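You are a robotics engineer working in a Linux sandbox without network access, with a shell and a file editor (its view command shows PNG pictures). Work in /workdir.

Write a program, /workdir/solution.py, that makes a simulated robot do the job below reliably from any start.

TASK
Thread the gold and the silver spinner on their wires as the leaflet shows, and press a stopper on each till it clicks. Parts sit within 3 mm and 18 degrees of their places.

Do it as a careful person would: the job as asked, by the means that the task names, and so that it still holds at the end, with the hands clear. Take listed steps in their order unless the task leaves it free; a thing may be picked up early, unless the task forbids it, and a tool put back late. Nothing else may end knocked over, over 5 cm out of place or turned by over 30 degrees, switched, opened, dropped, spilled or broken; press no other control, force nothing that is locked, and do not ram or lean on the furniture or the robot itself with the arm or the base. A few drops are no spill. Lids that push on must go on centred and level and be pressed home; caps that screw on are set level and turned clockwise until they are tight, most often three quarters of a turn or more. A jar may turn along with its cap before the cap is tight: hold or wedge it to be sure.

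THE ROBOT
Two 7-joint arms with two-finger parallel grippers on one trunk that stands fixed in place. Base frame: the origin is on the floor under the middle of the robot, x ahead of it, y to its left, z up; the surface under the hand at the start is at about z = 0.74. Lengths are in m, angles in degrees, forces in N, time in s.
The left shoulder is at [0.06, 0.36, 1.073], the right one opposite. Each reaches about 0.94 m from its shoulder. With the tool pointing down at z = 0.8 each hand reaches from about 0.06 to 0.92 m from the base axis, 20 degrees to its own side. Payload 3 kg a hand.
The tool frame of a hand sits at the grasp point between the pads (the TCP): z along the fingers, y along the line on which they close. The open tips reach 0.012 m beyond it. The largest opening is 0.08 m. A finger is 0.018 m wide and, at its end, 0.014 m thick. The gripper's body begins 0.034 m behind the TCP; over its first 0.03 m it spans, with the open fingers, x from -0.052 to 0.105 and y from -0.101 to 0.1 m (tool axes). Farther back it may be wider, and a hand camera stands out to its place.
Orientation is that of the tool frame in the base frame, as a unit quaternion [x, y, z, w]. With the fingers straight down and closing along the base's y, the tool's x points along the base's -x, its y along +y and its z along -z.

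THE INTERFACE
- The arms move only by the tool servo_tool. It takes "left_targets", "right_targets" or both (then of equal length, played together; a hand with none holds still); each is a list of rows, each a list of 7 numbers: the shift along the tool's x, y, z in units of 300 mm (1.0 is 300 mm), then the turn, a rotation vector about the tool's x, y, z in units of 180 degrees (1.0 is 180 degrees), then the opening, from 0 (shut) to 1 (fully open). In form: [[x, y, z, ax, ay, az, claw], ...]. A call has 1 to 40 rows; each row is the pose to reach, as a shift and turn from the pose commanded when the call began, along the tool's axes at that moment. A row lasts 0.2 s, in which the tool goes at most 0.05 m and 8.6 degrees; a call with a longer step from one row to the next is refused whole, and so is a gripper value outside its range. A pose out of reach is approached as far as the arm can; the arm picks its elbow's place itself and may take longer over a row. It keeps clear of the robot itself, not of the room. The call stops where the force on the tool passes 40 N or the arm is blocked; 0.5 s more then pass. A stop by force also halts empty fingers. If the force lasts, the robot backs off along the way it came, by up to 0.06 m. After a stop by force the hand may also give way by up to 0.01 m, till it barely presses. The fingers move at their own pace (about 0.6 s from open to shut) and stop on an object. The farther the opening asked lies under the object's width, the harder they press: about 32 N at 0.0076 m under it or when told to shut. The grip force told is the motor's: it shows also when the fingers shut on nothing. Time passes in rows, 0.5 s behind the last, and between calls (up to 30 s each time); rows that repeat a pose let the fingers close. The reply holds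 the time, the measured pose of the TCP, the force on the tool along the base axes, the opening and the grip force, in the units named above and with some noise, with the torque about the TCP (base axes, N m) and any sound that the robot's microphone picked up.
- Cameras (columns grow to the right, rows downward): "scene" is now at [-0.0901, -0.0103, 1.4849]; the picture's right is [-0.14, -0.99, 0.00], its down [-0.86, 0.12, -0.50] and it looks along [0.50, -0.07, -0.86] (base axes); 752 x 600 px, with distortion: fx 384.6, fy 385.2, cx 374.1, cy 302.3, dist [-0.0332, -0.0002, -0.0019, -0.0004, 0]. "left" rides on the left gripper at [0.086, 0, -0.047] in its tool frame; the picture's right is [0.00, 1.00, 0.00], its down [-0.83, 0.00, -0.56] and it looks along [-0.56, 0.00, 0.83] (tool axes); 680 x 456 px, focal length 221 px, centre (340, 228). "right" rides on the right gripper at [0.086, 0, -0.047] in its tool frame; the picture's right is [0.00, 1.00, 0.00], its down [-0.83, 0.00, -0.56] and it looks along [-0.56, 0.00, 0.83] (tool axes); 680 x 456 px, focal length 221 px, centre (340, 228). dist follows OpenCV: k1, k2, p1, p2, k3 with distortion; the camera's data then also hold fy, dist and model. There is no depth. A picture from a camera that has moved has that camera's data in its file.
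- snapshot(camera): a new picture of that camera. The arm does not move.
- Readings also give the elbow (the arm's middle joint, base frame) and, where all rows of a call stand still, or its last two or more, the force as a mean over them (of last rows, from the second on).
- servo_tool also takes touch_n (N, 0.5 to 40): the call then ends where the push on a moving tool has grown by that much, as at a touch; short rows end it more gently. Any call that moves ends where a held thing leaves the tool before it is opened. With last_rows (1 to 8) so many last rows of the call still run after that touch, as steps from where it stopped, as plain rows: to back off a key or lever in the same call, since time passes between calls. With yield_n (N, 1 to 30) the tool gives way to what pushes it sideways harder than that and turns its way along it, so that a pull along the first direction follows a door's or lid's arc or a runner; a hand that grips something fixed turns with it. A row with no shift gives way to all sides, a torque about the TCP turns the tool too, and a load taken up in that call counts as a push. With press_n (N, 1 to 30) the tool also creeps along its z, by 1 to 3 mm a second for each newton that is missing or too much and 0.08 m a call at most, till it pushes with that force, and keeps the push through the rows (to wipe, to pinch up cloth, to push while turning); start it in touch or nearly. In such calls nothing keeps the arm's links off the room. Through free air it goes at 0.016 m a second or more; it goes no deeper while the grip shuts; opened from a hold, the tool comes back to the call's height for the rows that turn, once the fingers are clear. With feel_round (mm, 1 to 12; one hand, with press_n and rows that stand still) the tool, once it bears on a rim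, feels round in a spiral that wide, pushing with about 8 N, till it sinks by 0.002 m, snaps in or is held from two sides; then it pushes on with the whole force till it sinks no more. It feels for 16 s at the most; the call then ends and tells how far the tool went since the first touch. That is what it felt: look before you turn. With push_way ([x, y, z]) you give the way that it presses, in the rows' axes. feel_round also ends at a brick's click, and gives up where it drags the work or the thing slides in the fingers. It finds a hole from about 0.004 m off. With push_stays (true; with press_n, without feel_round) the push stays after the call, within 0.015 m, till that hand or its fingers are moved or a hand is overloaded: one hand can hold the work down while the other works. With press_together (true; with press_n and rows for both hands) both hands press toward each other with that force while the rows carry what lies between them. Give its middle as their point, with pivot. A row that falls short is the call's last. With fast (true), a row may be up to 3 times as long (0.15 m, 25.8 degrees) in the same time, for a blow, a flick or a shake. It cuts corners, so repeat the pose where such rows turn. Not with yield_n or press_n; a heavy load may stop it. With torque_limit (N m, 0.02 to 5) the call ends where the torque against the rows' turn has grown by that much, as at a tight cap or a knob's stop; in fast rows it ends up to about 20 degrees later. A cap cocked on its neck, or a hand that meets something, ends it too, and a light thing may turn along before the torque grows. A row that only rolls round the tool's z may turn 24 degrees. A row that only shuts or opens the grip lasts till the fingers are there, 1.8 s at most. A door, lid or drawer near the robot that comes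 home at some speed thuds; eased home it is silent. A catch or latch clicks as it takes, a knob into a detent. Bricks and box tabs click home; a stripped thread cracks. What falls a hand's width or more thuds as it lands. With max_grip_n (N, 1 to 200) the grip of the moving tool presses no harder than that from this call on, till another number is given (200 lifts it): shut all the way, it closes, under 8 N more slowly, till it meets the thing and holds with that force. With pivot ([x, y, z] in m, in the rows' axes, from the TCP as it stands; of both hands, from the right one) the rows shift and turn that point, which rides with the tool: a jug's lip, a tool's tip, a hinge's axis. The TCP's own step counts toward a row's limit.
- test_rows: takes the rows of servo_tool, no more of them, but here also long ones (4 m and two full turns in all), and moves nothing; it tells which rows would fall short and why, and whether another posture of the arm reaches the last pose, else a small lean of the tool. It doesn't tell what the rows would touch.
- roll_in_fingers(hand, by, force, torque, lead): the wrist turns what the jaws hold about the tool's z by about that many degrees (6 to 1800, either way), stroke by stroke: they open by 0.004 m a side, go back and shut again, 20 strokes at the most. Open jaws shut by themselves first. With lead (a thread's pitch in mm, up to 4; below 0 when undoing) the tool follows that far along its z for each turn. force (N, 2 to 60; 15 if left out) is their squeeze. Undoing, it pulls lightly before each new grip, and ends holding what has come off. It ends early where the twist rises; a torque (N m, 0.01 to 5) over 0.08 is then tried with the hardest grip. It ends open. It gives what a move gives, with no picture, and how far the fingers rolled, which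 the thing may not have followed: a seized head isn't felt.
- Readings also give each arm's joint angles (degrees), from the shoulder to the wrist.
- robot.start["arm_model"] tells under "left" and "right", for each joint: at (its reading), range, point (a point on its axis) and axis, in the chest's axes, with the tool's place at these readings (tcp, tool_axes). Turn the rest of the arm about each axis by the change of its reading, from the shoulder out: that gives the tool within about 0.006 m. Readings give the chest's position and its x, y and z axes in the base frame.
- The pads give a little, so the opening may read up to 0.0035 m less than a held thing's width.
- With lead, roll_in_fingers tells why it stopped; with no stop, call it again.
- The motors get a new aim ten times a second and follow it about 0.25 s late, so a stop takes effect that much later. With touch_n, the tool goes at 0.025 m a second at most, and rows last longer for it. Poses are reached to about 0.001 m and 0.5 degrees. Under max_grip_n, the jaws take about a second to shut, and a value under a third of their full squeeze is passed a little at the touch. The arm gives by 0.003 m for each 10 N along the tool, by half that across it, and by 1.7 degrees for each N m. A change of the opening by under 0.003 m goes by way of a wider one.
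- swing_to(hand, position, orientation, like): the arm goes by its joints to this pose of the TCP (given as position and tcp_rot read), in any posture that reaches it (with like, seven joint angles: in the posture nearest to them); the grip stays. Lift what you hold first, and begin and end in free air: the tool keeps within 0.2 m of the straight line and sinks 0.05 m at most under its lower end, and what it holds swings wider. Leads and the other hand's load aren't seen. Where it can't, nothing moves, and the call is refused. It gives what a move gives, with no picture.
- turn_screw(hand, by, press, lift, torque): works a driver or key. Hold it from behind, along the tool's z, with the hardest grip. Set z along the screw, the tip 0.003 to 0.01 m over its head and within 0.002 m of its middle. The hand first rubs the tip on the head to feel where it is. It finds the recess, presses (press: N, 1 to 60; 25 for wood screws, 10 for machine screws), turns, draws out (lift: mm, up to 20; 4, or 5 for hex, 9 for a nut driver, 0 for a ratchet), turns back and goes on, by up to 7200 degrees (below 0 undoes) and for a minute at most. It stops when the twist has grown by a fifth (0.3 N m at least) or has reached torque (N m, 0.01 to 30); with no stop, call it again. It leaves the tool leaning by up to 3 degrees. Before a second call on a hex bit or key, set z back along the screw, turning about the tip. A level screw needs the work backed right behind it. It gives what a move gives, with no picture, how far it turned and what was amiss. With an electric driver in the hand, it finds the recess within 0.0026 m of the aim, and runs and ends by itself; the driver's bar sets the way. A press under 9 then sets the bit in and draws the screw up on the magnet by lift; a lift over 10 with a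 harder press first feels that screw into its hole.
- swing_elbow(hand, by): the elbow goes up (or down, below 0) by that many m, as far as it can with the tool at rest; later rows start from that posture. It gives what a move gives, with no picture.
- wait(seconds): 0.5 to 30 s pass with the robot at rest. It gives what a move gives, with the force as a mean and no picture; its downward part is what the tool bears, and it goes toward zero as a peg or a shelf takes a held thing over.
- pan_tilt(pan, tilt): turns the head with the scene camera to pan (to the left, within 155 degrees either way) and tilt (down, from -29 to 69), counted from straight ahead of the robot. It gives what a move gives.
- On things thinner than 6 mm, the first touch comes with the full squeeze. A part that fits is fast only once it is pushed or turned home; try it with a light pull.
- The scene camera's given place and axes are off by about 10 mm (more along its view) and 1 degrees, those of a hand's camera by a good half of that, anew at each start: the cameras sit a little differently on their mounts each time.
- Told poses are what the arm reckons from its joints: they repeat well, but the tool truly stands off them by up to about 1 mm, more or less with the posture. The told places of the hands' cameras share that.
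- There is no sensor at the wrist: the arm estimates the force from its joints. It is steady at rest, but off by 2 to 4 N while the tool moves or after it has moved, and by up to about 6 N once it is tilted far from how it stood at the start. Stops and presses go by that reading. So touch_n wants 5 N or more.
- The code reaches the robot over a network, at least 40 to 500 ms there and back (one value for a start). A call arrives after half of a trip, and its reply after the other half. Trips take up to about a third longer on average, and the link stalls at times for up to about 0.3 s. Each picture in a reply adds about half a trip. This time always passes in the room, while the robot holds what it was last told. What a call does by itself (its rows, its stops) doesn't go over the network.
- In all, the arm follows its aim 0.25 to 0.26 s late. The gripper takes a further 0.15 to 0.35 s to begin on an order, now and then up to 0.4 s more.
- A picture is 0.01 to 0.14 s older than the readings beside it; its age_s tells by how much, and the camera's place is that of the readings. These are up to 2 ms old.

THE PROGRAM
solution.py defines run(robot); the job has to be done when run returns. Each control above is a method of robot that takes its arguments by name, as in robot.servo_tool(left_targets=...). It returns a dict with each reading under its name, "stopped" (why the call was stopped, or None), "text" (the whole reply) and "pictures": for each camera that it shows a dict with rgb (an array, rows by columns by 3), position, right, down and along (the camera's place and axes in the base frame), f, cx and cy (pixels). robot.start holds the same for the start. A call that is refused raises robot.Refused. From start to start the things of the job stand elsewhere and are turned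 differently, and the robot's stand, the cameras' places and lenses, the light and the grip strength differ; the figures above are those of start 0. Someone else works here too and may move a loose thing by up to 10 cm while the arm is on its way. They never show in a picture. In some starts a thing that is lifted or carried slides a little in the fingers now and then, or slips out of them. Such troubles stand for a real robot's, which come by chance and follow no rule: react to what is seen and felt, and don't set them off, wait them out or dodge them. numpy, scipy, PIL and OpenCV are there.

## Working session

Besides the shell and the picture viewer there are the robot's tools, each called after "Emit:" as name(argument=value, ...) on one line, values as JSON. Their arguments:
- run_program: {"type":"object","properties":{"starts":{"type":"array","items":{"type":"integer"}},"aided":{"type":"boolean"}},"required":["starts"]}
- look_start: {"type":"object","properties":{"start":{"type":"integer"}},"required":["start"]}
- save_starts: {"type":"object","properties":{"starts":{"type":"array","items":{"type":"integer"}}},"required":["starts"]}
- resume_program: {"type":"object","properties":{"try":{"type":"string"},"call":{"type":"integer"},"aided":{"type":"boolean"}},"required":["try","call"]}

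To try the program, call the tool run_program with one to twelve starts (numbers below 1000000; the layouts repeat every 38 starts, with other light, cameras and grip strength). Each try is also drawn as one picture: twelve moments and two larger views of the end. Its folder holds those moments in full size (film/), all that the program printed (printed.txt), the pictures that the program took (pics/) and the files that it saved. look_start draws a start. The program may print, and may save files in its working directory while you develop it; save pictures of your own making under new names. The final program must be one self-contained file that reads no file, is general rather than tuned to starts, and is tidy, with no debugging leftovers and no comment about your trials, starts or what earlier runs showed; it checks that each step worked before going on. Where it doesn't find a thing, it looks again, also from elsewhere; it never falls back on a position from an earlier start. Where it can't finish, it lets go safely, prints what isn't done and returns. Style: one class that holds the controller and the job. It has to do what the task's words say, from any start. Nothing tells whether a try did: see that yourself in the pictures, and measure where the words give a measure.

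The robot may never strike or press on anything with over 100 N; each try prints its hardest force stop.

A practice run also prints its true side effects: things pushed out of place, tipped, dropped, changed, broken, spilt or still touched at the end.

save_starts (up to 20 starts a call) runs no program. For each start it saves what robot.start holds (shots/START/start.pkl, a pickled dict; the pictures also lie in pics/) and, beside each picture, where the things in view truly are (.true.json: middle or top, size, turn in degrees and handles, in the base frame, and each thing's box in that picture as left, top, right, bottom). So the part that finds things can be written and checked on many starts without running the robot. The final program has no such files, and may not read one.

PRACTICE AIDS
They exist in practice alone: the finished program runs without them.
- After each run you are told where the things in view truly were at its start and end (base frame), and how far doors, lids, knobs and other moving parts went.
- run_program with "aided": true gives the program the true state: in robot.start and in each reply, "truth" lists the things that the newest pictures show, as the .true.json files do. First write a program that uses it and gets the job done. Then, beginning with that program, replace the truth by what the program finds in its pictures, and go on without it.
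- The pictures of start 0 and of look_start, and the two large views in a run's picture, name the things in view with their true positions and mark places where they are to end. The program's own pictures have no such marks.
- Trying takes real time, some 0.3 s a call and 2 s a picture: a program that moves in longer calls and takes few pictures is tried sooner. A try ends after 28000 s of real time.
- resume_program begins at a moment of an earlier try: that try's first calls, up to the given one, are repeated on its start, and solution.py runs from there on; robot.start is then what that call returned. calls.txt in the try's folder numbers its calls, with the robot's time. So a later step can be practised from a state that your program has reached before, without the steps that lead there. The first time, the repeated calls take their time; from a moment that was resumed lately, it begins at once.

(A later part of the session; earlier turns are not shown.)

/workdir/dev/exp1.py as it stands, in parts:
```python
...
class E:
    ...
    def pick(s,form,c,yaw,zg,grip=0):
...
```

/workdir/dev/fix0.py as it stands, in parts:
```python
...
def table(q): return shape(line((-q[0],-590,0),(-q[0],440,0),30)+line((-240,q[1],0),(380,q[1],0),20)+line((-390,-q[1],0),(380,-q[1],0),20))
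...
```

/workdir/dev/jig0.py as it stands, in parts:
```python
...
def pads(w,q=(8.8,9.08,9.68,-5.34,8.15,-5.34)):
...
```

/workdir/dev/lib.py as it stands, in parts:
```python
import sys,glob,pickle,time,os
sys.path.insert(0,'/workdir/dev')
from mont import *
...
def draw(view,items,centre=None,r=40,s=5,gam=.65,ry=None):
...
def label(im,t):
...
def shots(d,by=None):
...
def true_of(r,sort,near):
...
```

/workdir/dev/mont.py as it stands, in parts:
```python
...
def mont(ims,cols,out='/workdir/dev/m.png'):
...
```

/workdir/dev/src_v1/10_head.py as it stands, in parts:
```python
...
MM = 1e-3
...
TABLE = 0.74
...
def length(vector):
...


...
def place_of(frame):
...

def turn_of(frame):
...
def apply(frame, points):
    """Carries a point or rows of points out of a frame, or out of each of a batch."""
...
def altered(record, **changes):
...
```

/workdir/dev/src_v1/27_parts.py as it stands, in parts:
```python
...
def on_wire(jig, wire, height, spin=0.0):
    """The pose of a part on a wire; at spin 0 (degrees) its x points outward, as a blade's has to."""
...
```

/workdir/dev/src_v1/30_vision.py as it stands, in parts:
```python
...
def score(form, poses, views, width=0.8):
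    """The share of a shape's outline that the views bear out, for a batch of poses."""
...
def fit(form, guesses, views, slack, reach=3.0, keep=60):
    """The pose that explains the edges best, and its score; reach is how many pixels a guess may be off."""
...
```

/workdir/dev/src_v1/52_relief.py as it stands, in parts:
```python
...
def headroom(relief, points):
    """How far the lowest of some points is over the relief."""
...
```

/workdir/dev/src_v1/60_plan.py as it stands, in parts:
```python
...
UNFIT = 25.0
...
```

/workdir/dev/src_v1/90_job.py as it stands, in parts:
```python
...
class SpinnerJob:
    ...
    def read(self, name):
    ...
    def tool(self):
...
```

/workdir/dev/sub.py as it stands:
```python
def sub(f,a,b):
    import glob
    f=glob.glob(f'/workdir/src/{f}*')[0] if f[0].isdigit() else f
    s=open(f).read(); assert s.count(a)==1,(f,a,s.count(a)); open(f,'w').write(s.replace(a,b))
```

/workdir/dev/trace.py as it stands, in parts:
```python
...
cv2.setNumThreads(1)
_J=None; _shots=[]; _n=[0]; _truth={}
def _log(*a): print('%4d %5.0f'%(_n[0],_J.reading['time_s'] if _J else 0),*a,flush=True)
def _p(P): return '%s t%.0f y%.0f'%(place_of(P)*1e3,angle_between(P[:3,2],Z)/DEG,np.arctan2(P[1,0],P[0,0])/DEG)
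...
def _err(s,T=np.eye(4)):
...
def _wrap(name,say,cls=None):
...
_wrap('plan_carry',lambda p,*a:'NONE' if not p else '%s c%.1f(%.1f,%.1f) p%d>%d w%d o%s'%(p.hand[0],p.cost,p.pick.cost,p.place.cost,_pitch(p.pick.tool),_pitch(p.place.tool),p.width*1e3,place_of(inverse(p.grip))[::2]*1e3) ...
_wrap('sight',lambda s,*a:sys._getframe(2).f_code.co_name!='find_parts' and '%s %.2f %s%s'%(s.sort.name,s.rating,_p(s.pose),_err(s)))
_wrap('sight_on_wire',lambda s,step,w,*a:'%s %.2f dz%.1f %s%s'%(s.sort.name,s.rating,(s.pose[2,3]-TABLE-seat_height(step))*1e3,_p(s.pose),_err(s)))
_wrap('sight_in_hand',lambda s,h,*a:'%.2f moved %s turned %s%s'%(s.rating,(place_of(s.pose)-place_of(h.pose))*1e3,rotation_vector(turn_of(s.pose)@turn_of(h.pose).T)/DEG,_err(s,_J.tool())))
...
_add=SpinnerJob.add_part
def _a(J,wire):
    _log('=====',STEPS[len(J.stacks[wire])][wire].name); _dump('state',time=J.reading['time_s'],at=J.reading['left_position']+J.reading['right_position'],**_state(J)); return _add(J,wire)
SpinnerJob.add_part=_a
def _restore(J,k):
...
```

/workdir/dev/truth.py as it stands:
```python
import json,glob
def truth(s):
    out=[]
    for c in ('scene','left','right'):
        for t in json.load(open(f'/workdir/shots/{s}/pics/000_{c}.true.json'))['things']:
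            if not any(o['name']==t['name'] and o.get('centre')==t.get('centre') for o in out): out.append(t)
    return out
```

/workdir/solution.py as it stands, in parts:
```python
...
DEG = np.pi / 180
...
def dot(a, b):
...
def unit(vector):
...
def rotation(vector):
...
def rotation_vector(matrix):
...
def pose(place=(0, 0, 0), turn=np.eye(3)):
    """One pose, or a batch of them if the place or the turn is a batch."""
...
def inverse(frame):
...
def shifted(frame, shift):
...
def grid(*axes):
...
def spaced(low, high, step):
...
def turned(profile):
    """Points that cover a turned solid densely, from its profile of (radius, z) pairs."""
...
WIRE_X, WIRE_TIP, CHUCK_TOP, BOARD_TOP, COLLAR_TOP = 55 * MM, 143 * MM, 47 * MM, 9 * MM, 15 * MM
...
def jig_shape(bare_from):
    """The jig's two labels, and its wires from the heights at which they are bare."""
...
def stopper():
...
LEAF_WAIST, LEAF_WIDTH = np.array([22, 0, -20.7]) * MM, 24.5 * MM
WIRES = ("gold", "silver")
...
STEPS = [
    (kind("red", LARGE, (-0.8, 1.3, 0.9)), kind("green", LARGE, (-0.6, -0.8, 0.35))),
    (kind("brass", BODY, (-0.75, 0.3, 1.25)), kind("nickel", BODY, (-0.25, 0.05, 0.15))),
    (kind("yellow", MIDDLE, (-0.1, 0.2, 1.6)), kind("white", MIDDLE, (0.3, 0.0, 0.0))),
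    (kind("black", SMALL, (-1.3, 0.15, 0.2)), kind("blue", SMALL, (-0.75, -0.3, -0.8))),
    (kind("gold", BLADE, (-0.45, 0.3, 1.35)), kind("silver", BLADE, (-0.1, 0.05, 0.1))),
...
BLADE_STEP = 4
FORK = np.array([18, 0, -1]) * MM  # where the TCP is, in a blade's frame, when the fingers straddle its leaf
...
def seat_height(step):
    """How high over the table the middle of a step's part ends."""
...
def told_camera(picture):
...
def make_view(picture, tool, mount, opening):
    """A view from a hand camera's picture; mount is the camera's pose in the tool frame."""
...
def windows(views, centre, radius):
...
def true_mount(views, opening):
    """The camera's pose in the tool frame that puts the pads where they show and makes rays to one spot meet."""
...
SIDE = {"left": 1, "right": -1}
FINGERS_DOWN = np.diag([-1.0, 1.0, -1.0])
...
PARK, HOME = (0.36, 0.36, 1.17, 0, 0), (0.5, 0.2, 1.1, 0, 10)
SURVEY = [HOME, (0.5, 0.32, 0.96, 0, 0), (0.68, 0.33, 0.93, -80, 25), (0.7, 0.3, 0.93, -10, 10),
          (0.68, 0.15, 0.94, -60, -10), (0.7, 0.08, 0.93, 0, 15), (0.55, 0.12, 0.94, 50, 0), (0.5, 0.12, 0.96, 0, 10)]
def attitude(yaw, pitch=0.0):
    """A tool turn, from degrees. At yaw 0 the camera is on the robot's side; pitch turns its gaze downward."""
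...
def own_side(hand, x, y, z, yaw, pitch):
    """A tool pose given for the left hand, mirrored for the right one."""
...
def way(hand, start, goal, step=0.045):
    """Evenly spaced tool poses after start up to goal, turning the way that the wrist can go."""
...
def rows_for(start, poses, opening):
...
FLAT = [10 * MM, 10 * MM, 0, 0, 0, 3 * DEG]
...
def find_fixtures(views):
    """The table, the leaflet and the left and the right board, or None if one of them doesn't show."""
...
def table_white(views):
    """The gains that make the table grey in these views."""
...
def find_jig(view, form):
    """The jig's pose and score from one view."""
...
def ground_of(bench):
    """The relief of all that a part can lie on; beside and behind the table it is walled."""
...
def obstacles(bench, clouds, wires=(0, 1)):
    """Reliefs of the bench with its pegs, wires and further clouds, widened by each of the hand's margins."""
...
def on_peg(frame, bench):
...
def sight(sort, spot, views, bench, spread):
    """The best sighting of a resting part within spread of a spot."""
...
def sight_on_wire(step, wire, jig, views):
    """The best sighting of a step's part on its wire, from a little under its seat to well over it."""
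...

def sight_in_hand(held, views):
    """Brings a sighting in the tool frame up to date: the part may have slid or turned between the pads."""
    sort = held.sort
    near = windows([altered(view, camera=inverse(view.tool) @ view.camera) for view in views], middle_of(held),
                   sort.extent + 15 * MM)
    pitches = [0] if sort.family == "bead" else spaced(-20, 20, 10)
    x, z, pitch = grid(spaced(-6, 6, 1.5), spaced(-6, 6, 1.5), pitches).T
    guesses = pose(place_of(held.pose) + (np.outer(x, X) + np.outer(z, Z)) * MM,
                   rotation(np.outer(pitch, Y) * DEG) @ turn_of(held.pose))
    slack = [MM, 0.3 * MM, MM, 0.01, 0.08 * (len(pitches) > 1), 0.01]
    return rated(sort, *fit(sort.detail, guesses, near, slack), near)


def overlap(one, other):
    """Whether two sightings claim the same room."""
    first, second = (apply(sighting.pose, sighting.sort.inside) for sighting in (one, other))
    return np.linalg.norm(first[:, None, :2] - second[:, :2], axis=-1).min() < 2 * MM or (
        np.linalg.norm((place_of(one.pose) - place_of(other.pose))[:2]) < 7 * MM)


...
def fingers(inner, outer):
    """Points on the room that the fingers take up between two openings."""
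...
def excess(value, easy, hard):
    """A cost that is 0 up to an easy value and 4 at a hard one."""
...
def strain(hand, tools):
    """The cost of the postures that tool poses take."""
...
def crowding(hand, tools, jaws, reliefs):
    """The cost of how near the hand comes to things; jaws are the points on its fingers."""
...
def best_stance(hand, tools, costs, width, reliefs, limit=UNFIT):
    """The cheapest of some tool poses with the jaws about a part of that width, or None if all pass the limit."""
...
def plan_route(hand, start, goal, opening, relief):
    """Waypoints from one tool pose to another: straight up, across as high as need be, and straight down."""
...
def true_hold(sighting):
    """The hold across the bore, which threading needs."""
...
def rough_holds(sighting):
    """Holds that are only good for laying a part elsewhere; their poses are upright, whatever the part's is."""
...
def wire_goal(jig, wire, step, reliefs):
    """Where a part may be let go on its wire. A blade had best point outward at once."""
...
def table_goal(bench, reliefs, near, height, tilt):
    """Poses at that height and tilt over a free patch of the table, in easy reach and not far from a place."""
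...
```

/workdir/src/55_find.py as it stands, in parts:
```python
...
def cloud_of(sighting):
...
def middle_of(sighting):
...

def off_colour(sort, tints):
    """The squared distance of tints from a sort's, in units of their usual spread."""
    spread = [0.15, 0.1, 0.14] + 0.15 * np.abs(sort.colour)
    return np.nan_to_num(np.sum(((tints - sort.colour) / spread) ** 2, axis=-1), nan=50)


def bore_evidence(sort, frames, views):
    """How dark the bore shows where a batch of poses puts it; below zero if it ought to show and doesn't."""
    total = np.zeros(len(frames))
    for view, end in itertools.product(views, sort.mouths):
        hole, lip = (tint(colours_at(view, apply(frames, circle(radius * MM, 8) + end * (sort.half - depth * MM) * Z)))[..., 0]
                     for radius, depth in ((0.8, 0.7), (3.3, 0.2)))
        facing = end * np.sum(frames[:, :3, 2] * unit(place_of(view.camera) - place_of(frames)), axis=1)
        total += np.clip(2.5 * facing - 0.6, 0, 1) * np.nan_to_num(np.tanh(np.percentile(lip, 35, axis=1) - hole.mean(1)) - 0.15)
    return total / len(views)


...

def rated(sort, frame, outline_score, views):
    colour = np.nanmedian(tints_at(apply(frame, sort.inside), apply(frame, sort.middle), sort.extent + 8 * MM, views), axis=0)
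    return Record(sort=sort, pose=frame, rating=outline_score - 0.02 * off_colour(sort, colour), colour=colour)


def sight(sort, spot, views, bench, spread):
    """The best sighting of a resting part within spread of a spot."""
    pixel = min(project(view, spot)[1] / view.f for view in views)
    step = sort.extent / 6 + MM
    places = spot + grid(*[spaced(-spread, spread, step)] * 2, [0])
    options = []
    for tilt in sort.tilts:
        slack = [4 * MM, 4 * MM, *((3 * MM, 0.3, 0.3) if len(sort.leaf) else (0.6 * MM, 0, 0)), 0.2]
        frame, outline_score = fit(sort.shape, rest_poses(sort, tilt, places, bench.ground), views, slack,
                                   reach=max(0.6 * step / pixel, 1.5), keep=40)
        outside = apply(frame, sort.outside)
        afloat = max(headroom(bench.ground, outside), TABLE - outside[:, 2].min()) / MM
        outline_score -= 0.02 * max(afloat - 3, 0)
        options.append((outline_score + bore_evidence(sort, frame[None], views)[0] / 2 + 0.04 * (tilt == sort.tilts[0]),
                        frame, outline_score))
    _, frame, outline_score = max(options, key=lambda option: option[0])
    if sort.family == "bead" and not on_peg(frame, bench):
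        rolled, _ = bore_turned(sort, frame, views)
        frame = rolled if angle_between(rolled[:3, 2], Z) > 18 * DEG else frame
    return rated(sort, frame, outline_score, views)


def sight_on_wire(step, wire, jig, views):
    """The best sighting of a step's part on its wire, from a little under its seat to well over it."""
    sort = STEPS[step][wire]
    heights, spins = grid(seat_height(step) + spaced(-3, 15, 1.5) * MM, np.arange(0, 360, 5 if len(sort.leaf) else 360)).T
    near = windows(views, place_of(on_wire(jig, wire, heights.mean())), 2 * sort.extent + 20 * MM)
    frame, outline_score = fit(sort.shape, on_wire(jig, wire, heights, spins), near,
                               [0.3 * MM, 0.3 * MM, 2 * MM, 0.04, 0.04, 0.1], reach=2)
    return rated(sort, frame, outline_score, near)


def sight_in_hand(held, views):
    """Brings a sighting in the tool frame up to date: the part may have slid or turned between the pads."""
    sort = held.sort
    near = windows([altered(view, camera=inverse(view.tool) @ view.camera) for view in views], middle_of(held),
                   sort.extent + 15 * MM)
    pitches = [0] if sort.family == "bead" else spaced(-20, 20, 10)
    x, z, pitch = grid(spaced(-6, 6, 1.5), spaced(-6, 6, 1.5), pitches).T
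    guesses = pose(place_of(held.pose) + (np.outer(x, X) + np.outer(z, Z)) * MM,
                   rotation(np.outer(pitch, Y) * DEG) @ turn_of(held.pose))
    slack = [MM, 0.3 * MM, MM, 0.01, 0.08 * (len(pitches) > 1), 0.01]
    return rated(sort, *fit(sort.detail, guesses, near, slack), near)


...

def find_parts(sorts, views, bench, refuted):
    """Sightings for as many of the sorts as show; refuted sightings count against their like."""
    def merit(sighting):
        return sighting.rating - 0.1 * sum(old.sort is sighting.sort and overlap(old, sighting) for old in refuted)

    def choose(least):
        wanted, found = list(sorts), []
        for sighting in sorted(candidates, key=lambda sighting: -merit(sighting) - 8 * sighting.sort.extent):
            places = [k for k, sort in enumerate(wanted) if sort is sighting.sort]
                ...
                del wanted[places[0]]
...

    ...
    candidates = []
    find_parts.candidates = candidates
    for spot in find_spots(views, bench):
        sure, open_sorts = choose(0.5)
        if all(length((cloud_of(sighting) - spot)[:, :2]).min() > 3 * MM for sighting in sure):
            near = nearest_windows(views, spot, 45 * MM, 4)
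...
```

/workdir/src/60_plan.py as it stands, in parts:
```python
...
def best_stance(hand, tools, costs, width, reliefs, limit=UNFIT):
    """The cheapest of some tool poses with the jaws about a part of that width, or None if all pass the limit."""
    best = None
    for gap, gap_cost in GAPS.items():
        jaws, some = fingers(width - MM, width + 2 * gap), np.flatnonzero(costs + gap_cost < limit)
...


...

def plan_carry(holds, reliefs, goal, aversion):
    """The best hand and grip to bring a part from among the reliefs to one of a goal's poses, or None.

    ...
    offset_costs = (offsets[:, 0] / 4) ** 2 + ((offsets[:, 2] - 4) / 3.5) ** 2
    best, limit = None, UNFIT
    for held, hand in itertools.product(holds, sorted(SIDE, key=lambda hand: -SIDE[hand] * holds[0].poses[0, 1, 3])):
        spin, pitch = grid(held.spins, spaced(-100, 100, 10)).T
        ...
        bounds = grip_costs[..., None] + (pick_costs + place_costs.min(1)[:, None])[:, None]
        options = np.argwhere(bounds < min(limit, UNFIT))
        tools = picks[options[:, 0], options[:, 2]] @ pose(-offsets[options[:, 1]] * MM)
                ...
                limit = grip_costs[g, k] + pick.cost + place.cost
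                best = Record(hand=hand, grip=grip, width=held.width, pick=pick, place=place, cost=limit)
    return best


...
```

```bash
cd /workdir && cat > /tmp/e2.py <<'EOF'
import sys; sys.path.insert(0,'/workdir/dev')
from sub import sub
sub('60','def plan_carry(holds, reliefs, goal, aversion):','def plan_carry(holds, reliefs, goal, aversion, limit=5):')
sub('60','''    best, limit = None, UNFIT
''','''    best = None
''')
sub('60','bounds < min(limit, UNFIT))','bounds < limit)')
sub('60','''pick=pick, place=place, cost=limit)
    return best
''','''pick=pick, place=place, cost=limit)
    return best if best or limit == UNFIT else plan_carry(holds, reliefs, goal, aversion, UNFIT)
''')
sub('55','''def off_colour(sort, tints):
    """The squared distance of tints from a sort's, in units of their usual spread."""
    spread = [0.15, 0.1, 0.14] + 0.15 * np.abs(sort.colour)''','''def off_colour(sort, tints, on_bench=True):
    """The squared distance of tints from a sort's, in units of their usual spread; lightness tells on the bench alone."""
    spread = [0.15 if on_bench else np.inf, 0.1, 0.14] + 0.15 * np.abs(sort.colour)''')
sub('55','''def rated(sort, frame, outline_score, views):''','''def rated(sort, frame, views, on_bench=True):''')
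sub('55','''    return Record(sort=sort, pose=frame, rating=outline_score - 0.02 * off_colour(sort, colour), colour=colour)''',
'''    rating = score(sort.shape, frame[None], views)[0] - 0.02 * off_colour(sort, colour, on_bench)
    return Record(sort=sort, pose=frame, rating=rating)''')
sub('55','''        afloat = max(headroom(bench.ground, outside), TABLE - outside[:, 2].min()) / MM
        outline_score -= 0.02 * max(afloat - 3, 0)
        options.append((outline_score + bore_evidence(sort, frame[None], views)[0] / 2 + 0.04 * (tilt == sort.tilts[0]),
                        frame, outline_score))
    _, frame, outline_score = max(options, key=lambda option: option[0])''','''        doubt = 0.02 * (max(headroom(bench.ground, outside), TABLE - outside[:, 2].min(), 3 * MM) / MM - 3)
        bore = bore_evidence(sort, frame[None], views)[0] / len(views)
        options.append((outline_score - doubt + bore / 2 + 0.04 * (tilt == sort.tilts[0]), frame, doubt))
    _, frame, doubt = max(options, key=lambda option: option[0])''')
sub('55','''    return rated(sort, frame, outline_score, views)
''','''    sighting = rated(sort, frame, views)
    return altered(sighting, rating=sighting.rating - doubt)
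''')
sub('55','    return total / len(views)\n','    return total\n')
sub('55','''    frame, outline_score = fit(sort.shape, on_wire(jig, wire, heights, spins), near,
                               [0.3 * MM, 0.3 * MM, 2 * MM, 0.04, 0.04, 0.1], reach=2)
    return rated(sort, frame, outline_score, near)''','''    slack = [0.3 * MM, 0.3 * MM, 2 * MM, 0.04, 0.04, 0.1]
    frame, _ = fit(sort.shape, on_wire(jig, wire, heights, spins), near, slack, reach=2)
    return rated(sort, frame, near, on_bench=False)''')
sub('55','''    return rated(sort, *fit(sort.detail, guesses, near, slack), near)''','''    return rated(sort, fit(sort.detail, guesses, near, slack)[0], near, on_bench=False)''')
sub('55','''def find_parts(sorts, views, bench, refuted):
    """Sightings for as many of the sorts as show; refuted sightings count against their like."""''','''def find_parts(sorts, views, bench, refuted, known=()):
    """The known sightings and more, for as many of the sorts as show; refuted sightings count against their like."""''')
sub('55','wanted, found = list(sorts), []','wanted, found = list(sorts), list(known)')
sub('55','''    find_parts.candidates = candidates
''','')
sub('55','''        if all(length((cloud_of(sighting) - spot)[:, :2]).min() > 3 * MM for sighting in sure):''','''        if open_sorts and all(length((cloud_of(sighting) - spot)[:, :2]).min() > 3 * MM for sighting in sure):''')
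EOF
python /tmp/e2.py; cat > dev/hand0.py <<'EOF'
exec(open('/workdir/dev/lib.py').read())
ims=[]
for d in sys.argv[1:]:
  for r in shots(d,'aim start_on_wire'):
    h=r.held; t=true_of(r,h.sort,apply(r.tool,middle_of(h)))
    e=(apply(r.tool,middle_of(h))-t['centre'])@turn_of(r.tool)*1e3 if t else None
    print(d,r.n,h.sort.name,place_of(h.pose)*1e3,e)
    ims.append(label(draw(r.view,[(h.sort.detail,r.tool@h.pose)],r=45,s=3),'%s %d'%(h.sort.name,r.n)))
mont(ims[:20],5)
EOF
cat dev/mont.py; python dev/hand0.py 012_start0 012_start1
```

```text
import sys,cv2,numpy as np
def mont(ims,cols,out='/workdir/dev/m.png'):
    h=max(i.shape[0] for i in ims); w=max(i.shape[1] for i in ims)
    rows=(len(ims)+cols-1)//cols
    W=np.zeros((rows*h,cols*w,3),np.uint8)
    for k,i in enumerate(ims):
        if i.ndim==2: i=np.dstack([i]*3)
        W[k//cols*h:k//cols*h+i.shape[0],k%cols*w:k%cols*w+i.shape[1]]=np.clip(i,0,255)
    cv2.imwrite(out,W[...,::-1])
def rd(p): return cv2.imread(p)[...,::-1].copy()
def crop(im,x,y,r,s,ry=None,gam=1):
    ry=ry or r
    c=cv2.getRectSubPix(np.ascontiguousarray(im),(2*r,2*ry),(round(x)-.5,round(y)-.5))
    c=cv2.resize(c,None,fx=s,fy=s,interpolation=cv2.INTER_CUBIC)
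    return (255*(c/255.)**gam).astype(np.uint8)
if __name__=='__main__':
    mont([rd(p) for p in sys.argv[2:]],int(sys.argv[1]))
012_start0 95 red bead [ 0.11 -0.    7.54] [-0.63 -0.34  1.18]
012_start0 97 red bead [ 2.2  -0.09  6.86] [ 1.86 -0.31  0.22]
012_start0 131 green bead [ 0.09 -0.    7.69] [0.52 0.47 0.78]
012_start0 133 green bead [0.43 0.   6.87] [0.78 0.66 0.57]
012_start0 260 brass body [-1.22  0.    1.8 ] [0.86 0.47 0.64]
012_start0 262 brass body [-1.69 -0.02  2.09] [ 0.63 -0.1   1.02]
012_start0 297 yellow bead [6.14 0.   9.06] [ 0.03 -0.44  1.72]
012_start0 299 yellow bead [ 9.49 -0.09  6.65] [ 3.77 -0.36 -1.59]
012_start0 305 yellow bead [ 8.97 -0.15  7.22] [ 2.68  0.12 -1.27]
012_start0 311 yellow bead [ 8.26 -0.09  7.64] [ 1.69  0.04 -0.46]
012_start0 317 yellow bead [ 9.05 -0.08  6.99] [ 2.68 -0.36 -1.92]
012_start0 323 yellow bead [ 8.36 -0.07  7.59] [ 1.8   0.31 -0.64]
012_start0 329 yellow bead [ 9.17 -0.08  6.93] [ 3.11 -0.37 -0.88]
012_start0 418 yellow bead [-6.14 -0.    8.8 ] [-0.77 -0.59  0.75]
012_start0 420 yellow bead [-2.45  0.16  6.63] [ 3.58  0.67 -1.21]
012_start0 504 yellow bead [-5.07 -0.    9.28] [0.42 0.48 1.51]
012_start0 506 yellow bead [-5.21 -0.05  9.05] [-0.21  0.1   0.83]
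012_start0 511 yellow bead [-5.23 -0.05  9.11] [-0.11  0.4   0.73]
012_start0 517 yellow bead [-5.33 -0.08  9.15] [0.01 0.46 0.71]
012_start0 523 yellow bead [-5.35 -0.11  9.12] [-0.3  -0.28  0.6 ]
012_start0 531 yellow bead [-3.69 -0.08  7.93] [ 0.94 -0.2  -0.47]
012_start0 537 yellow bead [-4.32 -0.09  8.62] [ 0.09 -0.22  0.16]
012_start0 543 yellow bead [-4.48 -0.08  8.45] [ 0.77  0.47 -0.06]
012_start0 550 yellow bead [-5.13 -0.08  9.04] [-0.23  0.32  0.31]
012_start1 53 red bead [-0.48  0.    6.7 ] [-0.29 -0.24  0.9 ]
012_start1 55 red bead [-1.13 -0.03  7.19] [-0.54  0.31  1.79]
012_start1 90 green bead [1.85 0.   8.3 ] [0.   0.04 0.71]
012_start1 92 green bead [ 1.14 -0.03  8.87] [-0.2   0.39  1.8 ]
012_start1 99 green bead [0.48 0.   9.4 ] [-1.11 -0.08  2.16]
012_start1 133 brass body [-0.71 -0.    0.67] [ 0.87 -0.33  0.27]
012_start1 135 brass body [-3.19 -0.05  2.32] [-1.84 -0.08  1.88]
012_start1 213 nickel body [-0.23  0.    1.05] [ 0.18 -0.03  0.45]
012_start1 215 nickel body [-3.13  0.    3.  ] [-2.49  0.    2.72]
```

View /workdir/dev/m.png

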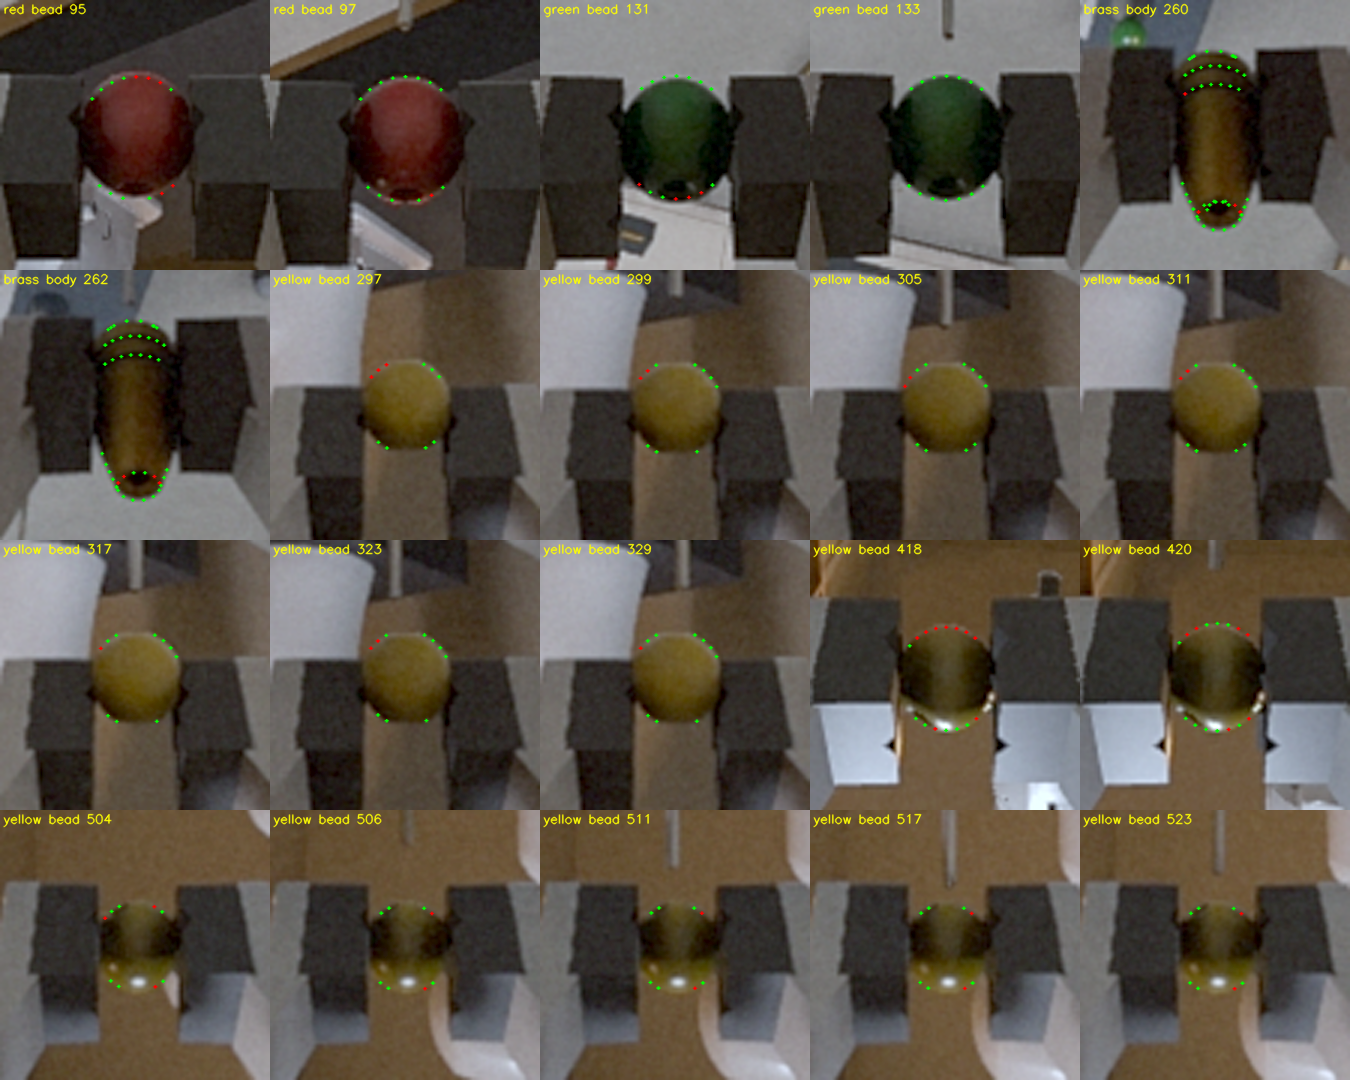

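```bash
cd /workdir && cat > /tmp/e3.py <<'EOF'
import sys; sys.path.insert(0,'/workdir/dev')
from sub import sub
import glob
def cut(f,a,b,new):
    f=glob.glob(f'/workdir/src/{f}*')[0]; s=open(f).read(); i=s.index(a); j=s.index(b,i) if b else len(s); open(f,'w').write(s[:i]+new+s[j:])
cut('55','def sight_in_hand','def overlap','''def sight_in_hand(held, view):
    """Fits a sighting in the tool frame to a view: the part may have slid across the line of sight, or turned."""
    sort, ray = held.sort, unit((place_of(held.pose) - place_of(inverse(view.tool) @ view.camera)) * [1, 0, 1])
    axes = pose(place_of(held.pose), np.column_stack([ray, Y, np.cross(ray, Y)]))
    own = inverse(axes) @ held.pose
    near = windows([altered(view, camera=inverse(view.tool @ axes) @ view.camera)], apply(own, sort.middle),
                   sort.extent + 15 * MM)
    pitches = [0] if sort.family == "bead" else spaced(-20, 20, 10)
    slide, pitch = grid(spaced(-7, 7, 1) * MM, pitches).T
    guesses = pose(np.outer(slide, Z), rotation(np.outer(pitch, Y) * DEG)) @ own
    frame, _ = fit(sort.detail, guesses, near, [0, 0.3 * MM, MM, 0.01, 0.08 * (len(pitches) > 1), 0.01], reach=2)
    return altered(rated(sort, frame, near, on_bench=False), pose=axes @ frame)


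''')
open('/workdir/dev/sub.py','a').write('''
def cut(f,a,b,new):
    import glob
    f=glob.glob(f'/workdir/src/{f}*')[0] if f[0].isdigit() else f
    s=open(f).read(); assert s.count(a)==1,(f,a,s.count(a)); i=s.index(a); j=s.index(b,i+1) if b else len(s); open(f,'w').write(s[:i]+new+s[j:])
''')
EOF
python /tmp/e3.py
cat > src/90_job.py <<'EOF'
# ---------------------------------------------------------------- the job

class SpinnerJob:
    """Drives the robot through the job. A step that doesn't work raises RuntimeError and is tried anew."""

    def __init__(self, robot):
        self.robot, self.reading = robot, robot.start
        self.mounts, self.gains = {}, dict.fromkeys(SIDE, 1.0)
        for self.hand in ("right", "left"):
            self.mounts[self.hand] = inverse(self.tool()) @ told_camera(robot.start["pictures"][self.hand])
        self.opening = 0.08
        self.bench = None
        self.surveys = 0
        self.loose = []  # sightings of the parts that lie on the bench
        self.held = None  # the sighting, in the tool frame, of the part in the fingers
        self.stacks = ([], [])  # sightings, in the jig's frame, of the parts on each wire
        self.lost = {}  # by the name of its sort, the place where a part went missing
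        self.refuted = []  # sightings that a closer look didn't bear out
        self.unreached = []  # hands and the tool poses that they didn't get to

    # ------------------------------------------------------------ the controller

    def read(self, name):
        return np.array(self.reading[f"{self.hand}_{name}"])

    def tool(self):
        return pose(self.read("position"), Rotation.from_quat(self.read("tcp_rot")).as_matrix())

    def heard(self, sound):
        return sound in self.reading.get("heard", "")

    def is_at(self, goal, distance, degrees):
        error = inverse(goal) @ self.tool()
        return length(place_of(error)) < distance and length(rotation_vector(turn_of(error))) < degrees * DEG

    def play(self, poses, **options):
        """Goes through tool poses; tells whether nothing stopped the hand."""
        rows = rows_for(self.tool(), np.array(poses), self.opening)
        self.reading = self.robot.servo_tool(**{f"{self.hand}_targets": rows}, **options)
        if self.held and self.read("gripper_width") < 3 * MM:
            name, self.held = self.held.sort.name, None
            self.lost[name] = place_of(self.tool())
            raise RuntimeError(f"the {name} is not in the fingers")
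        return not self.reading["stopped"]

    def move(self, goal, step=0.045, **options):
        """Goes straight to a tool pose and comes to rest. A tiny turn is left out, as it would only shake the tool."""
        if self.is_at(goal, np.inf, 0.8):
            goal = pose(place_of(goal), turn_of(self.tool()))
        for _ in range(3):
            poses = way(self.hand, self.tool(), goal, step)
            if len(poses) <= 20:
                return self.play([*poses, goal, goal], **options)
            if not self.play(poses[:20], **options):
                break
        return False

    def shift(self, vector, step=0.01, **options):
        return self.move(shifted(self.tool(), vector), step, **options)

    def settle(self, goal):
        """Takes out what is left of the error in the tool's place."""
        for _ in range(3):
            if not self.is_at(goal, 0.45 * MM, np.inf):
                self.shift(place_of(goal) - place_of(self.tool()), 2 * MM)

    def reach(self, goal, step=0.045, **options):
        """Goes straight to a tool pose and makes sure that the hand got there."""
        if not (self.move(goal, step, **options) and self.is_at(goal, 5 * MM, 3)):
            self.unreached.append((self.hand, goal))
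            raise RuntimeError(f"the {self.hand} hand didn't arrive ({self.reading['stopped'] or 'it fell short'})")

    def travel(self, goal):
        """Goes to a tool pose over whatever is in the way."""
        for stop in plan_route(self.hand, self.tool(), goal, self.opening, self.reliefs()[14])[:-1]:
            if not (self.is_at(stop, 3 * MM, 1) or np.allclose(stop, goal) or self.move(stop)):
                raise RuntimeError(f"the {self.hand} hand was stopped on its way ({self.reading['stopped']})")
        self.reach(goal)

    def set_jaws(self, opening):
        self.opening = opening
        self.play([self.tool()] * 3)

    def let_go(self, opening):
        self.held = None
        self.set_jaws(opening)
        self.shift(30 * MM * Z)

    def park(self):
        (self.travel if self.bench else self.move)(own_side(self.hand, *PARK))

    def use(self, hand):
        if hand != self.hand:
            self.park()
            self.hand = hand

    def look(self):
        picture = self.robot.snapshot(camera=self.hand)["pictures"][self.hand]
        return self.view_of(picture, self.tool())

    def view_of(self, picture, tool):
        rgb = np.uint8(np.minimum(picture["rgb"] * self.gains[self.hand], 255))
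        return make_view({**picture, "rgb": rgb}, tool, self.mounts[self.hand], self.read("gripper_width"))

    def aversion(self, hand, tools):
        """The cost of changing hands, of turning the tool, and of poses like those that weren't reached."""
        def turn_from(tool):
            return np.arccos(np.clip((np.sum(turn_of(tools) * turn_of(tool), axis=(-1, -2)) - 1) / 2, -1, 1)) / DEG

        costs = np.minimum(turn_from(self.tool()) / 100, 0.4) if hand == self.hand else 0.8
        for its_hand, tool in self.unreached:
            near = (its_hand == hand) & (length((place_of(tools) - place_of(tool))[..., :2]) < 0.03)
            costs = costs + near * excess(turn_from(tool), 20, 10)
        return costs

    def can_reach(self, *goals):
        """Asks the robot whether the hand gets to these tool poses in turn, each from above."""
        poses = [self.tool()]
        for goal in goals:
            above = shifted(goal, max(0.95 - goal[2, 3], 0) * Z)
            poses += [*way(self.hand, poses[-1], above)[::-4][::-1], goal, above]
            rows = rows_for(poses[0], np.array(poses[1:]), 0.04)
            if "fall short" in self.robot.test_rows(**{f"{self.hand}_targets": rows})["text"]:
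                self.unreached.append((self.hand, goal))
                return False
        return True

    def choose_stance(self, tools, costs, width, reliefs):
        """The best of some tool poses that the robot says it can reach."""
        for _ in range(8):
            stance = best_stance(self.hand, tools, costs + strain(self.hand, tools) + self.aversion(self.hand, tools),
                                 width, reliefs)
            if not stance:
                break
            if self.can_reach(stance.tool):
                return stance
        raise RuntimeError(f"there is no room for the {self.hand} hand")

    def look_at(self, place, height, earlier=(), shunned=Z):
        """A view of a place with the tool that high over it, from another side than in the earlier views."""
        yaw, pitch, retreat = grid(np.arange(0, 360, 15), [-25, 0, 25], [0, 0.03, 0.07, 0.12]).T
        homeward = unit(place_of(own_side(self.hand, *HOME)) - place)
        tools = pose(place + height * Z + np.outer(retreat, homeward), attitude(yaw, pitch))
        sides = unit(tools[:, :3, 0] * [1, 1, 0])
        costs = np.abs(pitch) / 15 + retreat / 0.02 + excess(dot(sides, shunned), 0.3, 1.5)
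        costs += sum(excess(dot(sides, unit(view.tool[:3, 0] * [1, 1, 0])), -0.3, 0.7) for view in earlier)
        self.opening = 0.05
        self.travel(self.choose_stance(tools, costs, 0.036, self.reliefs()).tool)
        return self.look()

    # ------------------------------------------------------------ knowing the bench

    def reliefs(self, without=None, wires=(0, 1)):
        clouds = [cloud_of(part) for part in self.loose if part is not without]
        clouds += [apply(self.bench.jig, cloud_of(part)) for part in sum(self.stacks, []) if part is not without]
        return obstacles(self.bench, clouds, wires)

    def survey(self):
        """Looks the bench over with both hands, each time from somewhat other places, and finds what lies on it."""
        sway = np.sin(self.surveys * np.array([2.1, 4.0, 0, 1.3, 2.6])) * [0.02, 0.05, 0, 25, 8]
        self.surveys += 1
        views = []
        for hand in sorted(SIDE, key=lambda hand: (hand == self.hand) == (self.bench is None)):
            self.use(hand)
            self.opening = 0.08
            shots = []
            for station in SURVEY:
                (self.pass_by if self.bench else self.move)(own_side(hand, *(station + sway)))
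                shots.append((self.robot.snapshot(camera=hand)["pictures"][hand], self.tool()))
            if not self.bench:
                self.mounts[hand] = true_mount([self.view_of(*shot) for shot in shots], self.opening)
                self.gains[hand] *= table_white([self.view_of(*shot) for shot in shots])
            views += [self.view_of(*shot) for shot in shots]
        if not self.bench:
            self.find_bench(views)
        self.check_jig(views[-1])
        wanted = [sorts[wire] for wire in (0, 1) for sorts in STEPS[len(self.stacks[wire]):]]
        self.loose = find_parts(wanted, views, self.bench, self.refuted)

    def pass_by(self, station):
        """Goes as near to a place to look from as there is room for."""
        reliefs = self.reliefs()
        stations = way(self.hand, own_side(self.hand, *HOME), station, 0.02)
        stance = best_stance(self.hand, stations, np.linspace(1, 0, len(stations)), 0.066, reliefs)
        for stop in plan_route(self.hand, self.tool(), stance.tool, self.opening, reliefs[14]):
            if not self.is_at(stop, 3 * MM, 1):
                self.move(stop)

    def find_bench(self, views):
        bench = find_fixtures([view for k, view in enumerate(views) if k % len(SURVEY) in (0, 3, 5)])
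        for view in reversed(views):
            jig, quality = find_jig(altered(view, marks={}), self.jig_form())
            if bench and quality > 0.5:
                self.bench = bench
                return self.place_jig(jig)
        raise RuntimeError("the jig, the boards and the leaflet don't all show")

    def jig_form(self):
        return jig_shape([seat_height(len(stack) - 1) + 8 * MM if stack else 55 * MM for stack in self.stacks])

    def place_jig(self, jig):
        self.bench.jig = jig
        self.bench.ground = ground_of(self.bench)

    def check_jig(self, view):
        """Tells whether a view shows the jig elsewhere than it was, and takes note if so."""
        jig, quality = find_jig(view, self.jig_form())
        moved = quality > max(0.5, fit(self.jig_form(), self.bench.jig, [view], FLAT)[1] + 0.1)
        if moved:
            self.place_jig(jig)
        return moved

    def fit_jig(self, views):
        """Fits the jig's pose to close views; tells whether they show it where it was, and seeks it if not."""
        jig, quality = fit(self.jig_form(), self.bench.jig, views, [3 * MM, 3 * MM, 0, 0, 0, 2 * DEG], reach=4)
        if quality > 0.4:
            self.bench.jig = jig
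        elif not self.check_jig(views[-1]):
            self.seek_jig()
        return quality > 0.4

    def seek_jig(self):
        views = []
        for _ in range(4):
            views.append(self.look_at(place_of(self.bench.jig), 0.24, views))
            if self.check_jig(views[-1]) or fit(self.jig_form(), self.bench.jig, views[-1:], FLAT)[1] > 0.4:
                return
        raise RuntimeError("the jig doesn't show")

    def search_near(self, place, sort):
        """Looks for a part on the bench round a place."""
        views = []
        for _ in range(3):
            views.append(self.look_at(np.array([*place[:2], TABLE]), 0.16, views))
        self.loose = find_parts([sort], views, self.bench, self.refuted, self.loose)

    def locate(self, sort):
        """A sighting of a loose part of that sort. One that isn't known is sought where it was lost, then everywhere."""
        if sort.name in self.lost:
            self.search_near(self.lost.pop(sort.name), sort)
        for last in (False, False, True):
            parts = [part for part in self.loose if part.sort is sort]
            if parts:
                return max(parts, key=lambda part: part.rating)
            if not last:
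                self.survey()
        raise LookupError(f"the {sort.name} isn't to be seen")

    def forget(self, part):
        self.loose = [other for other in self.loose if other is not part]

    # ------------------------------------------------------------ picking up

    def plan(self, part, holds, goal):
        """A way to carry a part to a goal that the robot says it can go, or None."""
        for _ in range(8):
            plan = plan_carry(holds, self.reliefs(without=part), goal, self.aversion)
            if not plan:
                break
            self.use(plan.hand)
            if self.can_reach(plan.pick.tool, plan.place.tool):
                return plan
        return None

    def goal_on(self, wire):
        return wire_goal(self.bench.jig, wire, len(self.stacks[wire]), self.reliefs(wires=[1 - wire]))

    def choose_plan(self, part, wire):
        """The plan for a part: straight to its wire or, if it lies awkwardly, first to a free patch of the table."""
        direct = self.plan(part, [true_hold(part)], self.goal_on(wire))
        if direct and direct.pick.cost < 6:
            return altered(direct, direct=True)
        upturned = part.sort.family == "stopper" and part.pose[2, 2] < -0.7
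        rough = self.plan(part, rough_holds(part),
                          table_goal(self.bench, self.reliefs(), place_of(part.pose), 0.02, 90 * upturned))
        if rough and not (direct and direct.pick.cost < rough.pick.cost + 4):
            return altered(rough, direct=False)
        if direct:
            return altered(direct, direct=True)
        self.forget(part)
        self.lost[part.sort.name] = place_of(part.pose)
        raise RuntimeError(f"there is no way to grip the {part.sort.name}")

    def observe(self, part, view, views):
        """Adds a view to those of a loose part and returns its sighting in them all."""
        if self.tool()[2, 3] > TABLE + 0.09 and self.check_jig(view):
            raise RuntimeError("the jig has been moved")
        views += windows([view], middle_of(part), part.sort.extent + 20 * MM)
        seen = sight(part.sort, middle_of(part), views, self.bench, 5 * MM)
        if min(seen.rating, rated(part.sort, seen.pose, views[-1:]).rating) < 0.12:
            self.refuted.append(part)
            self.forget(part)
            self.lost[part.sort.name] = place_of(part.pose)
            raise RuntimeError(f"the {part.sort.name} isn't where it was seen")
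        return seen

    def examine(self, part, plan, views):
        """Comes down toward a part, adding to the views of it, and brings its sighting up to date."""
        self.use(plan.hand)
        self.opening = 0.05
        for height in (100, 55, 20):
            self.travel(shifted(plan.pick.tool, height * MM * Z))
            seen = self.observe(part, self.look(), views)
        if part.sort.family == "bead" and not on_peg(seen.pose, self.bench):
            while bore_evidence(part.sort, seen.pose[None], views)[0] < 0.35 and len(views) < 7:
                seen = self.observe(part, self.look_at(place_of(seen.pose), 30 * MM, views[2:]), views)
        part.pose = seen.pose

    def pick_up(self, part, wire):
        """Grips a part and lifts it clear; returns the plan that the grip belongs to."""
        plan, views = self.choose_plan(part, wire), {hand: [] for hand in SIDE}
        for _ in range(3):
            self.examine(part, plan, views[plan.hand])
            plan = self.choose_plan(part, wire)
            self.use(plan.hand)
            above = shifted(plan.pick.tool, 20 * MM * Z)
            if self.is_at(above, 12 * MM, 17):
                break
        else:
            self.travel(above)
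        self.opening = plan.pick.opening
        self.reach(above)
        self.reach(shifted(plan.pick.tool, 3 * MM * Z), 5 * MM, touch_n=8)
        self.shift(place_of(plan.pick.tool) - place_of(self.tool()), 1.5 * MM)
        self.forget(part)
        self.held = altered(part, pose=inverse(self.tool()) @ (plan.pick.tool @ inverse(plan.grip) if plan.direct else part.pose))
        self.set_jaws(0)
        if plan.direct and abs(self.read("gripper_width") + 1.3 * MM - plan.width) > 2 * MM:
            self.let_go(plan.pick.opening)
            self.loose.append(part)
            raise RuntimeError(f"the fingers didn't close squarely on the {part.sort.name}")
        self.held.pose[1, 3] *= not plan.direct
        self.shift(25 * MM * Z, 5 * MM)
        return plan

    def set_down(self, tool):
        """Lays the held part on the table under a tool pose."""
        lowest = apply(tool, np.vstack([cloud_of(self.held), fingers(0, 0.03)]))[:, 2].min()
        landing = shifted(tool, (TABLE + MM - lowest) * Z)
        self.travel(shifted(landing, 20 * MM * Z))
        self.move(landing, 4 * MM, touch_n=6)
        self.loose.append(altered(self.held, pose=self.tool() @ self.held.pose))
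        self.let_go(self.read("gripper_width") + 14 * MM)

    # ------------------------------------------------------------ threading

    def check_seat(self, view):
        """Takes note if a view shows that the held part has slid or turned between the pads."""
        seen = sight_in_hand(self.held, view)
        change = inverse(self.held.pose) @ seen.pose
        if seen.rating > 0.2 and (length(place_of(change)) > 1.3 * MM or length(rotation_vector(turn_of(change))) > 7 * DEG):
            self.held = seen
            self.held.pose[1, 3] = 0

    def aim(self, wire):
        """Brings the held part just over a wire's tip, measuring both; returns where to let it go."""
        sort = self.held.sort
        for _ in range(4):
            goal = self.goal_on(wire)
            place = self.choose_stance(goal.poses @ inverse(self.held.pose), goal.costs, 2 * sort.radius, goal.reliefs)
            place.height, place.spin = goal.heights[place.index], goal.spins[place.index]
            self.travel(self.over_wire(wire, place, WIRE_TIP + sort.half + 45 * MM))
            views = [self.look()]
            if self.fit_jig(views):
                self.reach(self.over_wire(wire, place, WIRE_TIP + sort.half + 10 * MM), 0.012)
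                views.append(self.look())
                self.check_seat(views[-1])
                if self.fit_jig(views):
                    return place
        raise RuntimeError(f"the {sort.name} can't be brought over its wire")

    def over_wire(self, wire, place, height):
        """The tool pose that puts the held part on a wire's axis at that height."""
        return on_wire(self.bench.jig, wire, height, place.spin) @ inverse(self.held.pose)

    def creep(self, depth, step, most):
        """Steps down until something pushes back with that force or snaps; tells whether nothing did."""
        rest, count = self.read("wrist_force"), int(np.ceil(depth / step))
        for _ in range(count):
            self.shift(-depth / count * Z)
            push = self.read("wrist_force") - rest
            if max(push[2], length(push[:2]) / 1.5) > most or self.heard("snap"):
                return False
        return True

    def start_on_wire(self, wire):
        """Feels the held part's bore onto a wire; returns where to let it go."""
        place, sort = self.aim(wire), self.held.sort
        for along, across in ((0, 0), (1.8, 0), (-1.8, 0), (0, 1.8), (0, -1.8)):
            sideways = self.tool()[:3, 1]
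            start = shifted(self.over_wire(wire, place, WIRE_TIP + sort.half + 2 * MM),
                            (along * np.cross(sideways, Z) + across * sideways) * MM)
            self.move(start, 3 * MM)
            self.settle(start)
            if self.creep((7.5 if sort.family == "stopper" else 10) * MM, 2.1 * MM, 4):
                return place
            self.move(shifted(start, 4 * MM * Z), 4 * MM)
            self.check_seat(self.look())
        raise RuntimeError(f"the {sort.name} doesn't go onto its wire")

    def thread(self, wire):
        """Slides the held part down a wire, or presses it on until it clicks if it is a stopper."""
        place = self.start_on_wire(wire)
        depth = self.tool()[2, 3] - self.over_wire(wire, place, place.height)[2, 3]
        if self.held.sort.family == "stopper":
            self.creep(depth + 7 * MM, MM, 15)
            if not self.heard("snap"):
                raise RuntimeError("the stopper didn't click")
        else:
            self.shift(-depth * Z, 4 * MM, touch_n=7)
        self.let_go(place.opening)

    def inspect(self, wire, step):
        """A sighting, in the jig's frame, of a step's part on its wire; None if it shows from none of three sides."""
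        views = []
        for _ in range(3):
            tip = on_wire(self.bench.jig, wire, WIRE_TIP)
            views.append(self.look_at(place_of(tip), 30 * MM, views, shunned=-tip[:3, 0]))
            self.fit_jig(views[-1:])
            part = sight_on_wire(step, wire, self.bench.jig, views[-1:])
            if part.rating > 0.2:
                return altered(part, pose=inverse(self.bench.jig) @ part.pose)
        return None

    def turn_blade(self, wire):
        """Swings a wire's blade round, with the open fingers as a fork, until it points outward."""
        for _ in range(7):
            blade = self.stacks[wire][BLADE_STEP]
            leaf = apply(inverse(on_wire(np.eye(4), wire, 0)) @ blade.pose, LEAF_WAIST)
            spin = np.arctan2(leaf[1], leaf[0]) / DEG
            if abs(spin) < 6:
                return
            arc = on_wire(self.bench.jig, wire, blade.pose[2, 3],
                          spaced(spin, spin - np.clip(spin, -90, 90) - 3 * np.sign(spin), 5))
            reliefs, jaws = self.reliefs(without=blade), fingers(0.025, 0.036)
            forks = [(hand, arc @ pose(FORK, attitude(yaw))) for hand in SIDE for yaw in (0, 180)]
            costs = [np.max(strain(hand, tools) + self.aversion(hand, tools) + crowding(hand, tools, jaws, reliefs))
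                     for hand, tools in forks]
            hand, tools = forks[np.argmin(costs)]
            if min(costs) > UNFIT:
                break
            self.use(hand)
            self.opening = 0.036
            self.travel(shifted(tools[0], 45 * MM * Z))
            self.reach(tools[0], 5 * MM, touch_n=7)
            self.set_jaws(0.025)
            self.play(tools, touch_n=8)
            self.let_go(0.036)
            self.stacks[wire][BLADE_STEP] = self.inspect(wire, BLADE_STEP) or blade
        raise RuntimeError(f"the {WIRES[wire]} blade doesn't point outward")

    def add_part(self, wire):
        """One try at putting the next part on a wire."""
        step = len(self.stacks[wire])
        sort = STEPS[step][wire]
        plan = self.pick_up(self.locate(sort), wire)
        if not plan.direct:
            return self.set_down(plan.place.tool)
        self.thread(wire)
        part = self.inspect(wire, step)
        if not part:
            self.lost[sort.name] = place_of(on_wire(self.bench.jig, wire, 0))
            raise RuntimeError(f"the {sort.name} isn't on its wire")
        self.stacks[wire].append(part)
        if step == BLADE_STEP:
            self.turn_blade(wire)

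    def recover(self):
        """Gets the hand free and empty after a mishap."""
        self.shift(np.clip(0.95 - self.tool()[2, 3], 0, 0.05) * Z)
        if self.held:
            goal = table_goal(self.bench, self.reliefs(), place_of(self.tool()), 0.05, 0)
            self.set_down(self.choose_stance(goal.poses @ pose(turn=FINGERS_DOWN), 0, 0.025, goal.reliefs).tool)

    def attempt(self, action, *arguments):
        """Carries out an action and tells whether it worked; if it didn't, the hand is made free again."""
        for tries, deed in enumerate([lambda: action(*arguments)] + 3 * [self.recover]):
            try:
                deed()
                return tries == 0
            except (RuntimeError, self.robot.Refused) as trouble:
                print(f"Setback: {trouble}.")
        return False

    def run(self):
        abandoned = {}
        for step, wire in itertools.product(range(len(STEPS)), (0, 1)):
            try:
                for _ in range(8):
                    if wire not in abandoned and len(self.stacks[wire]) == step:
                        self.attempt(self.add_part, wire)
            except LookupError as trouble:
                abandoned[wire] = trouble
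            if len(self.stacks[wire]) == step:
                abandoned.setdefault(wire, "too many tries")
        self.attempt(self.park)
        for wire, trouble in abandoned.items():
            print(f"Not done: the {WIRES[wire]} spinner, from step {len(self.stacks[wire]) + 1} on ({trouble}).")


def run(robot):
    SpinnerJob(robot).run()
EOF
cat > /tmp/e4.py <<'EOF'
import sys; sys.path.insert(0,'/workdir/dev')
from sub import sub,cut
T='/workdir/dev/trace.py'
cut(T,"_wrap('sight',","_wrap('sight_on_wire'","""_wrap('observe',lambda s,J,p,v,V:'%.2f/%.2f b%.2f %s%s'%(s.rating,rated(s.sort,s.pose,V[-1:]).rating,bore_evidence(s.sort,s.pose[None],V)[0],_p(s.pose),_err(s)),SpinnerJob)
""")
sub(T,"def _a(J,wire):\n","def _a(J,wire):\n    if _n[0]>_LIMIT: raise LookupError('dev limit')\n")
sub(T,"_J=None;","_LIMIT=1100; _J=None;")
EOF
python /tmp/e4.py; cat src/*.py dev/trace.py > solution.py; python -c "import solution"
```

```text
(no output)
```

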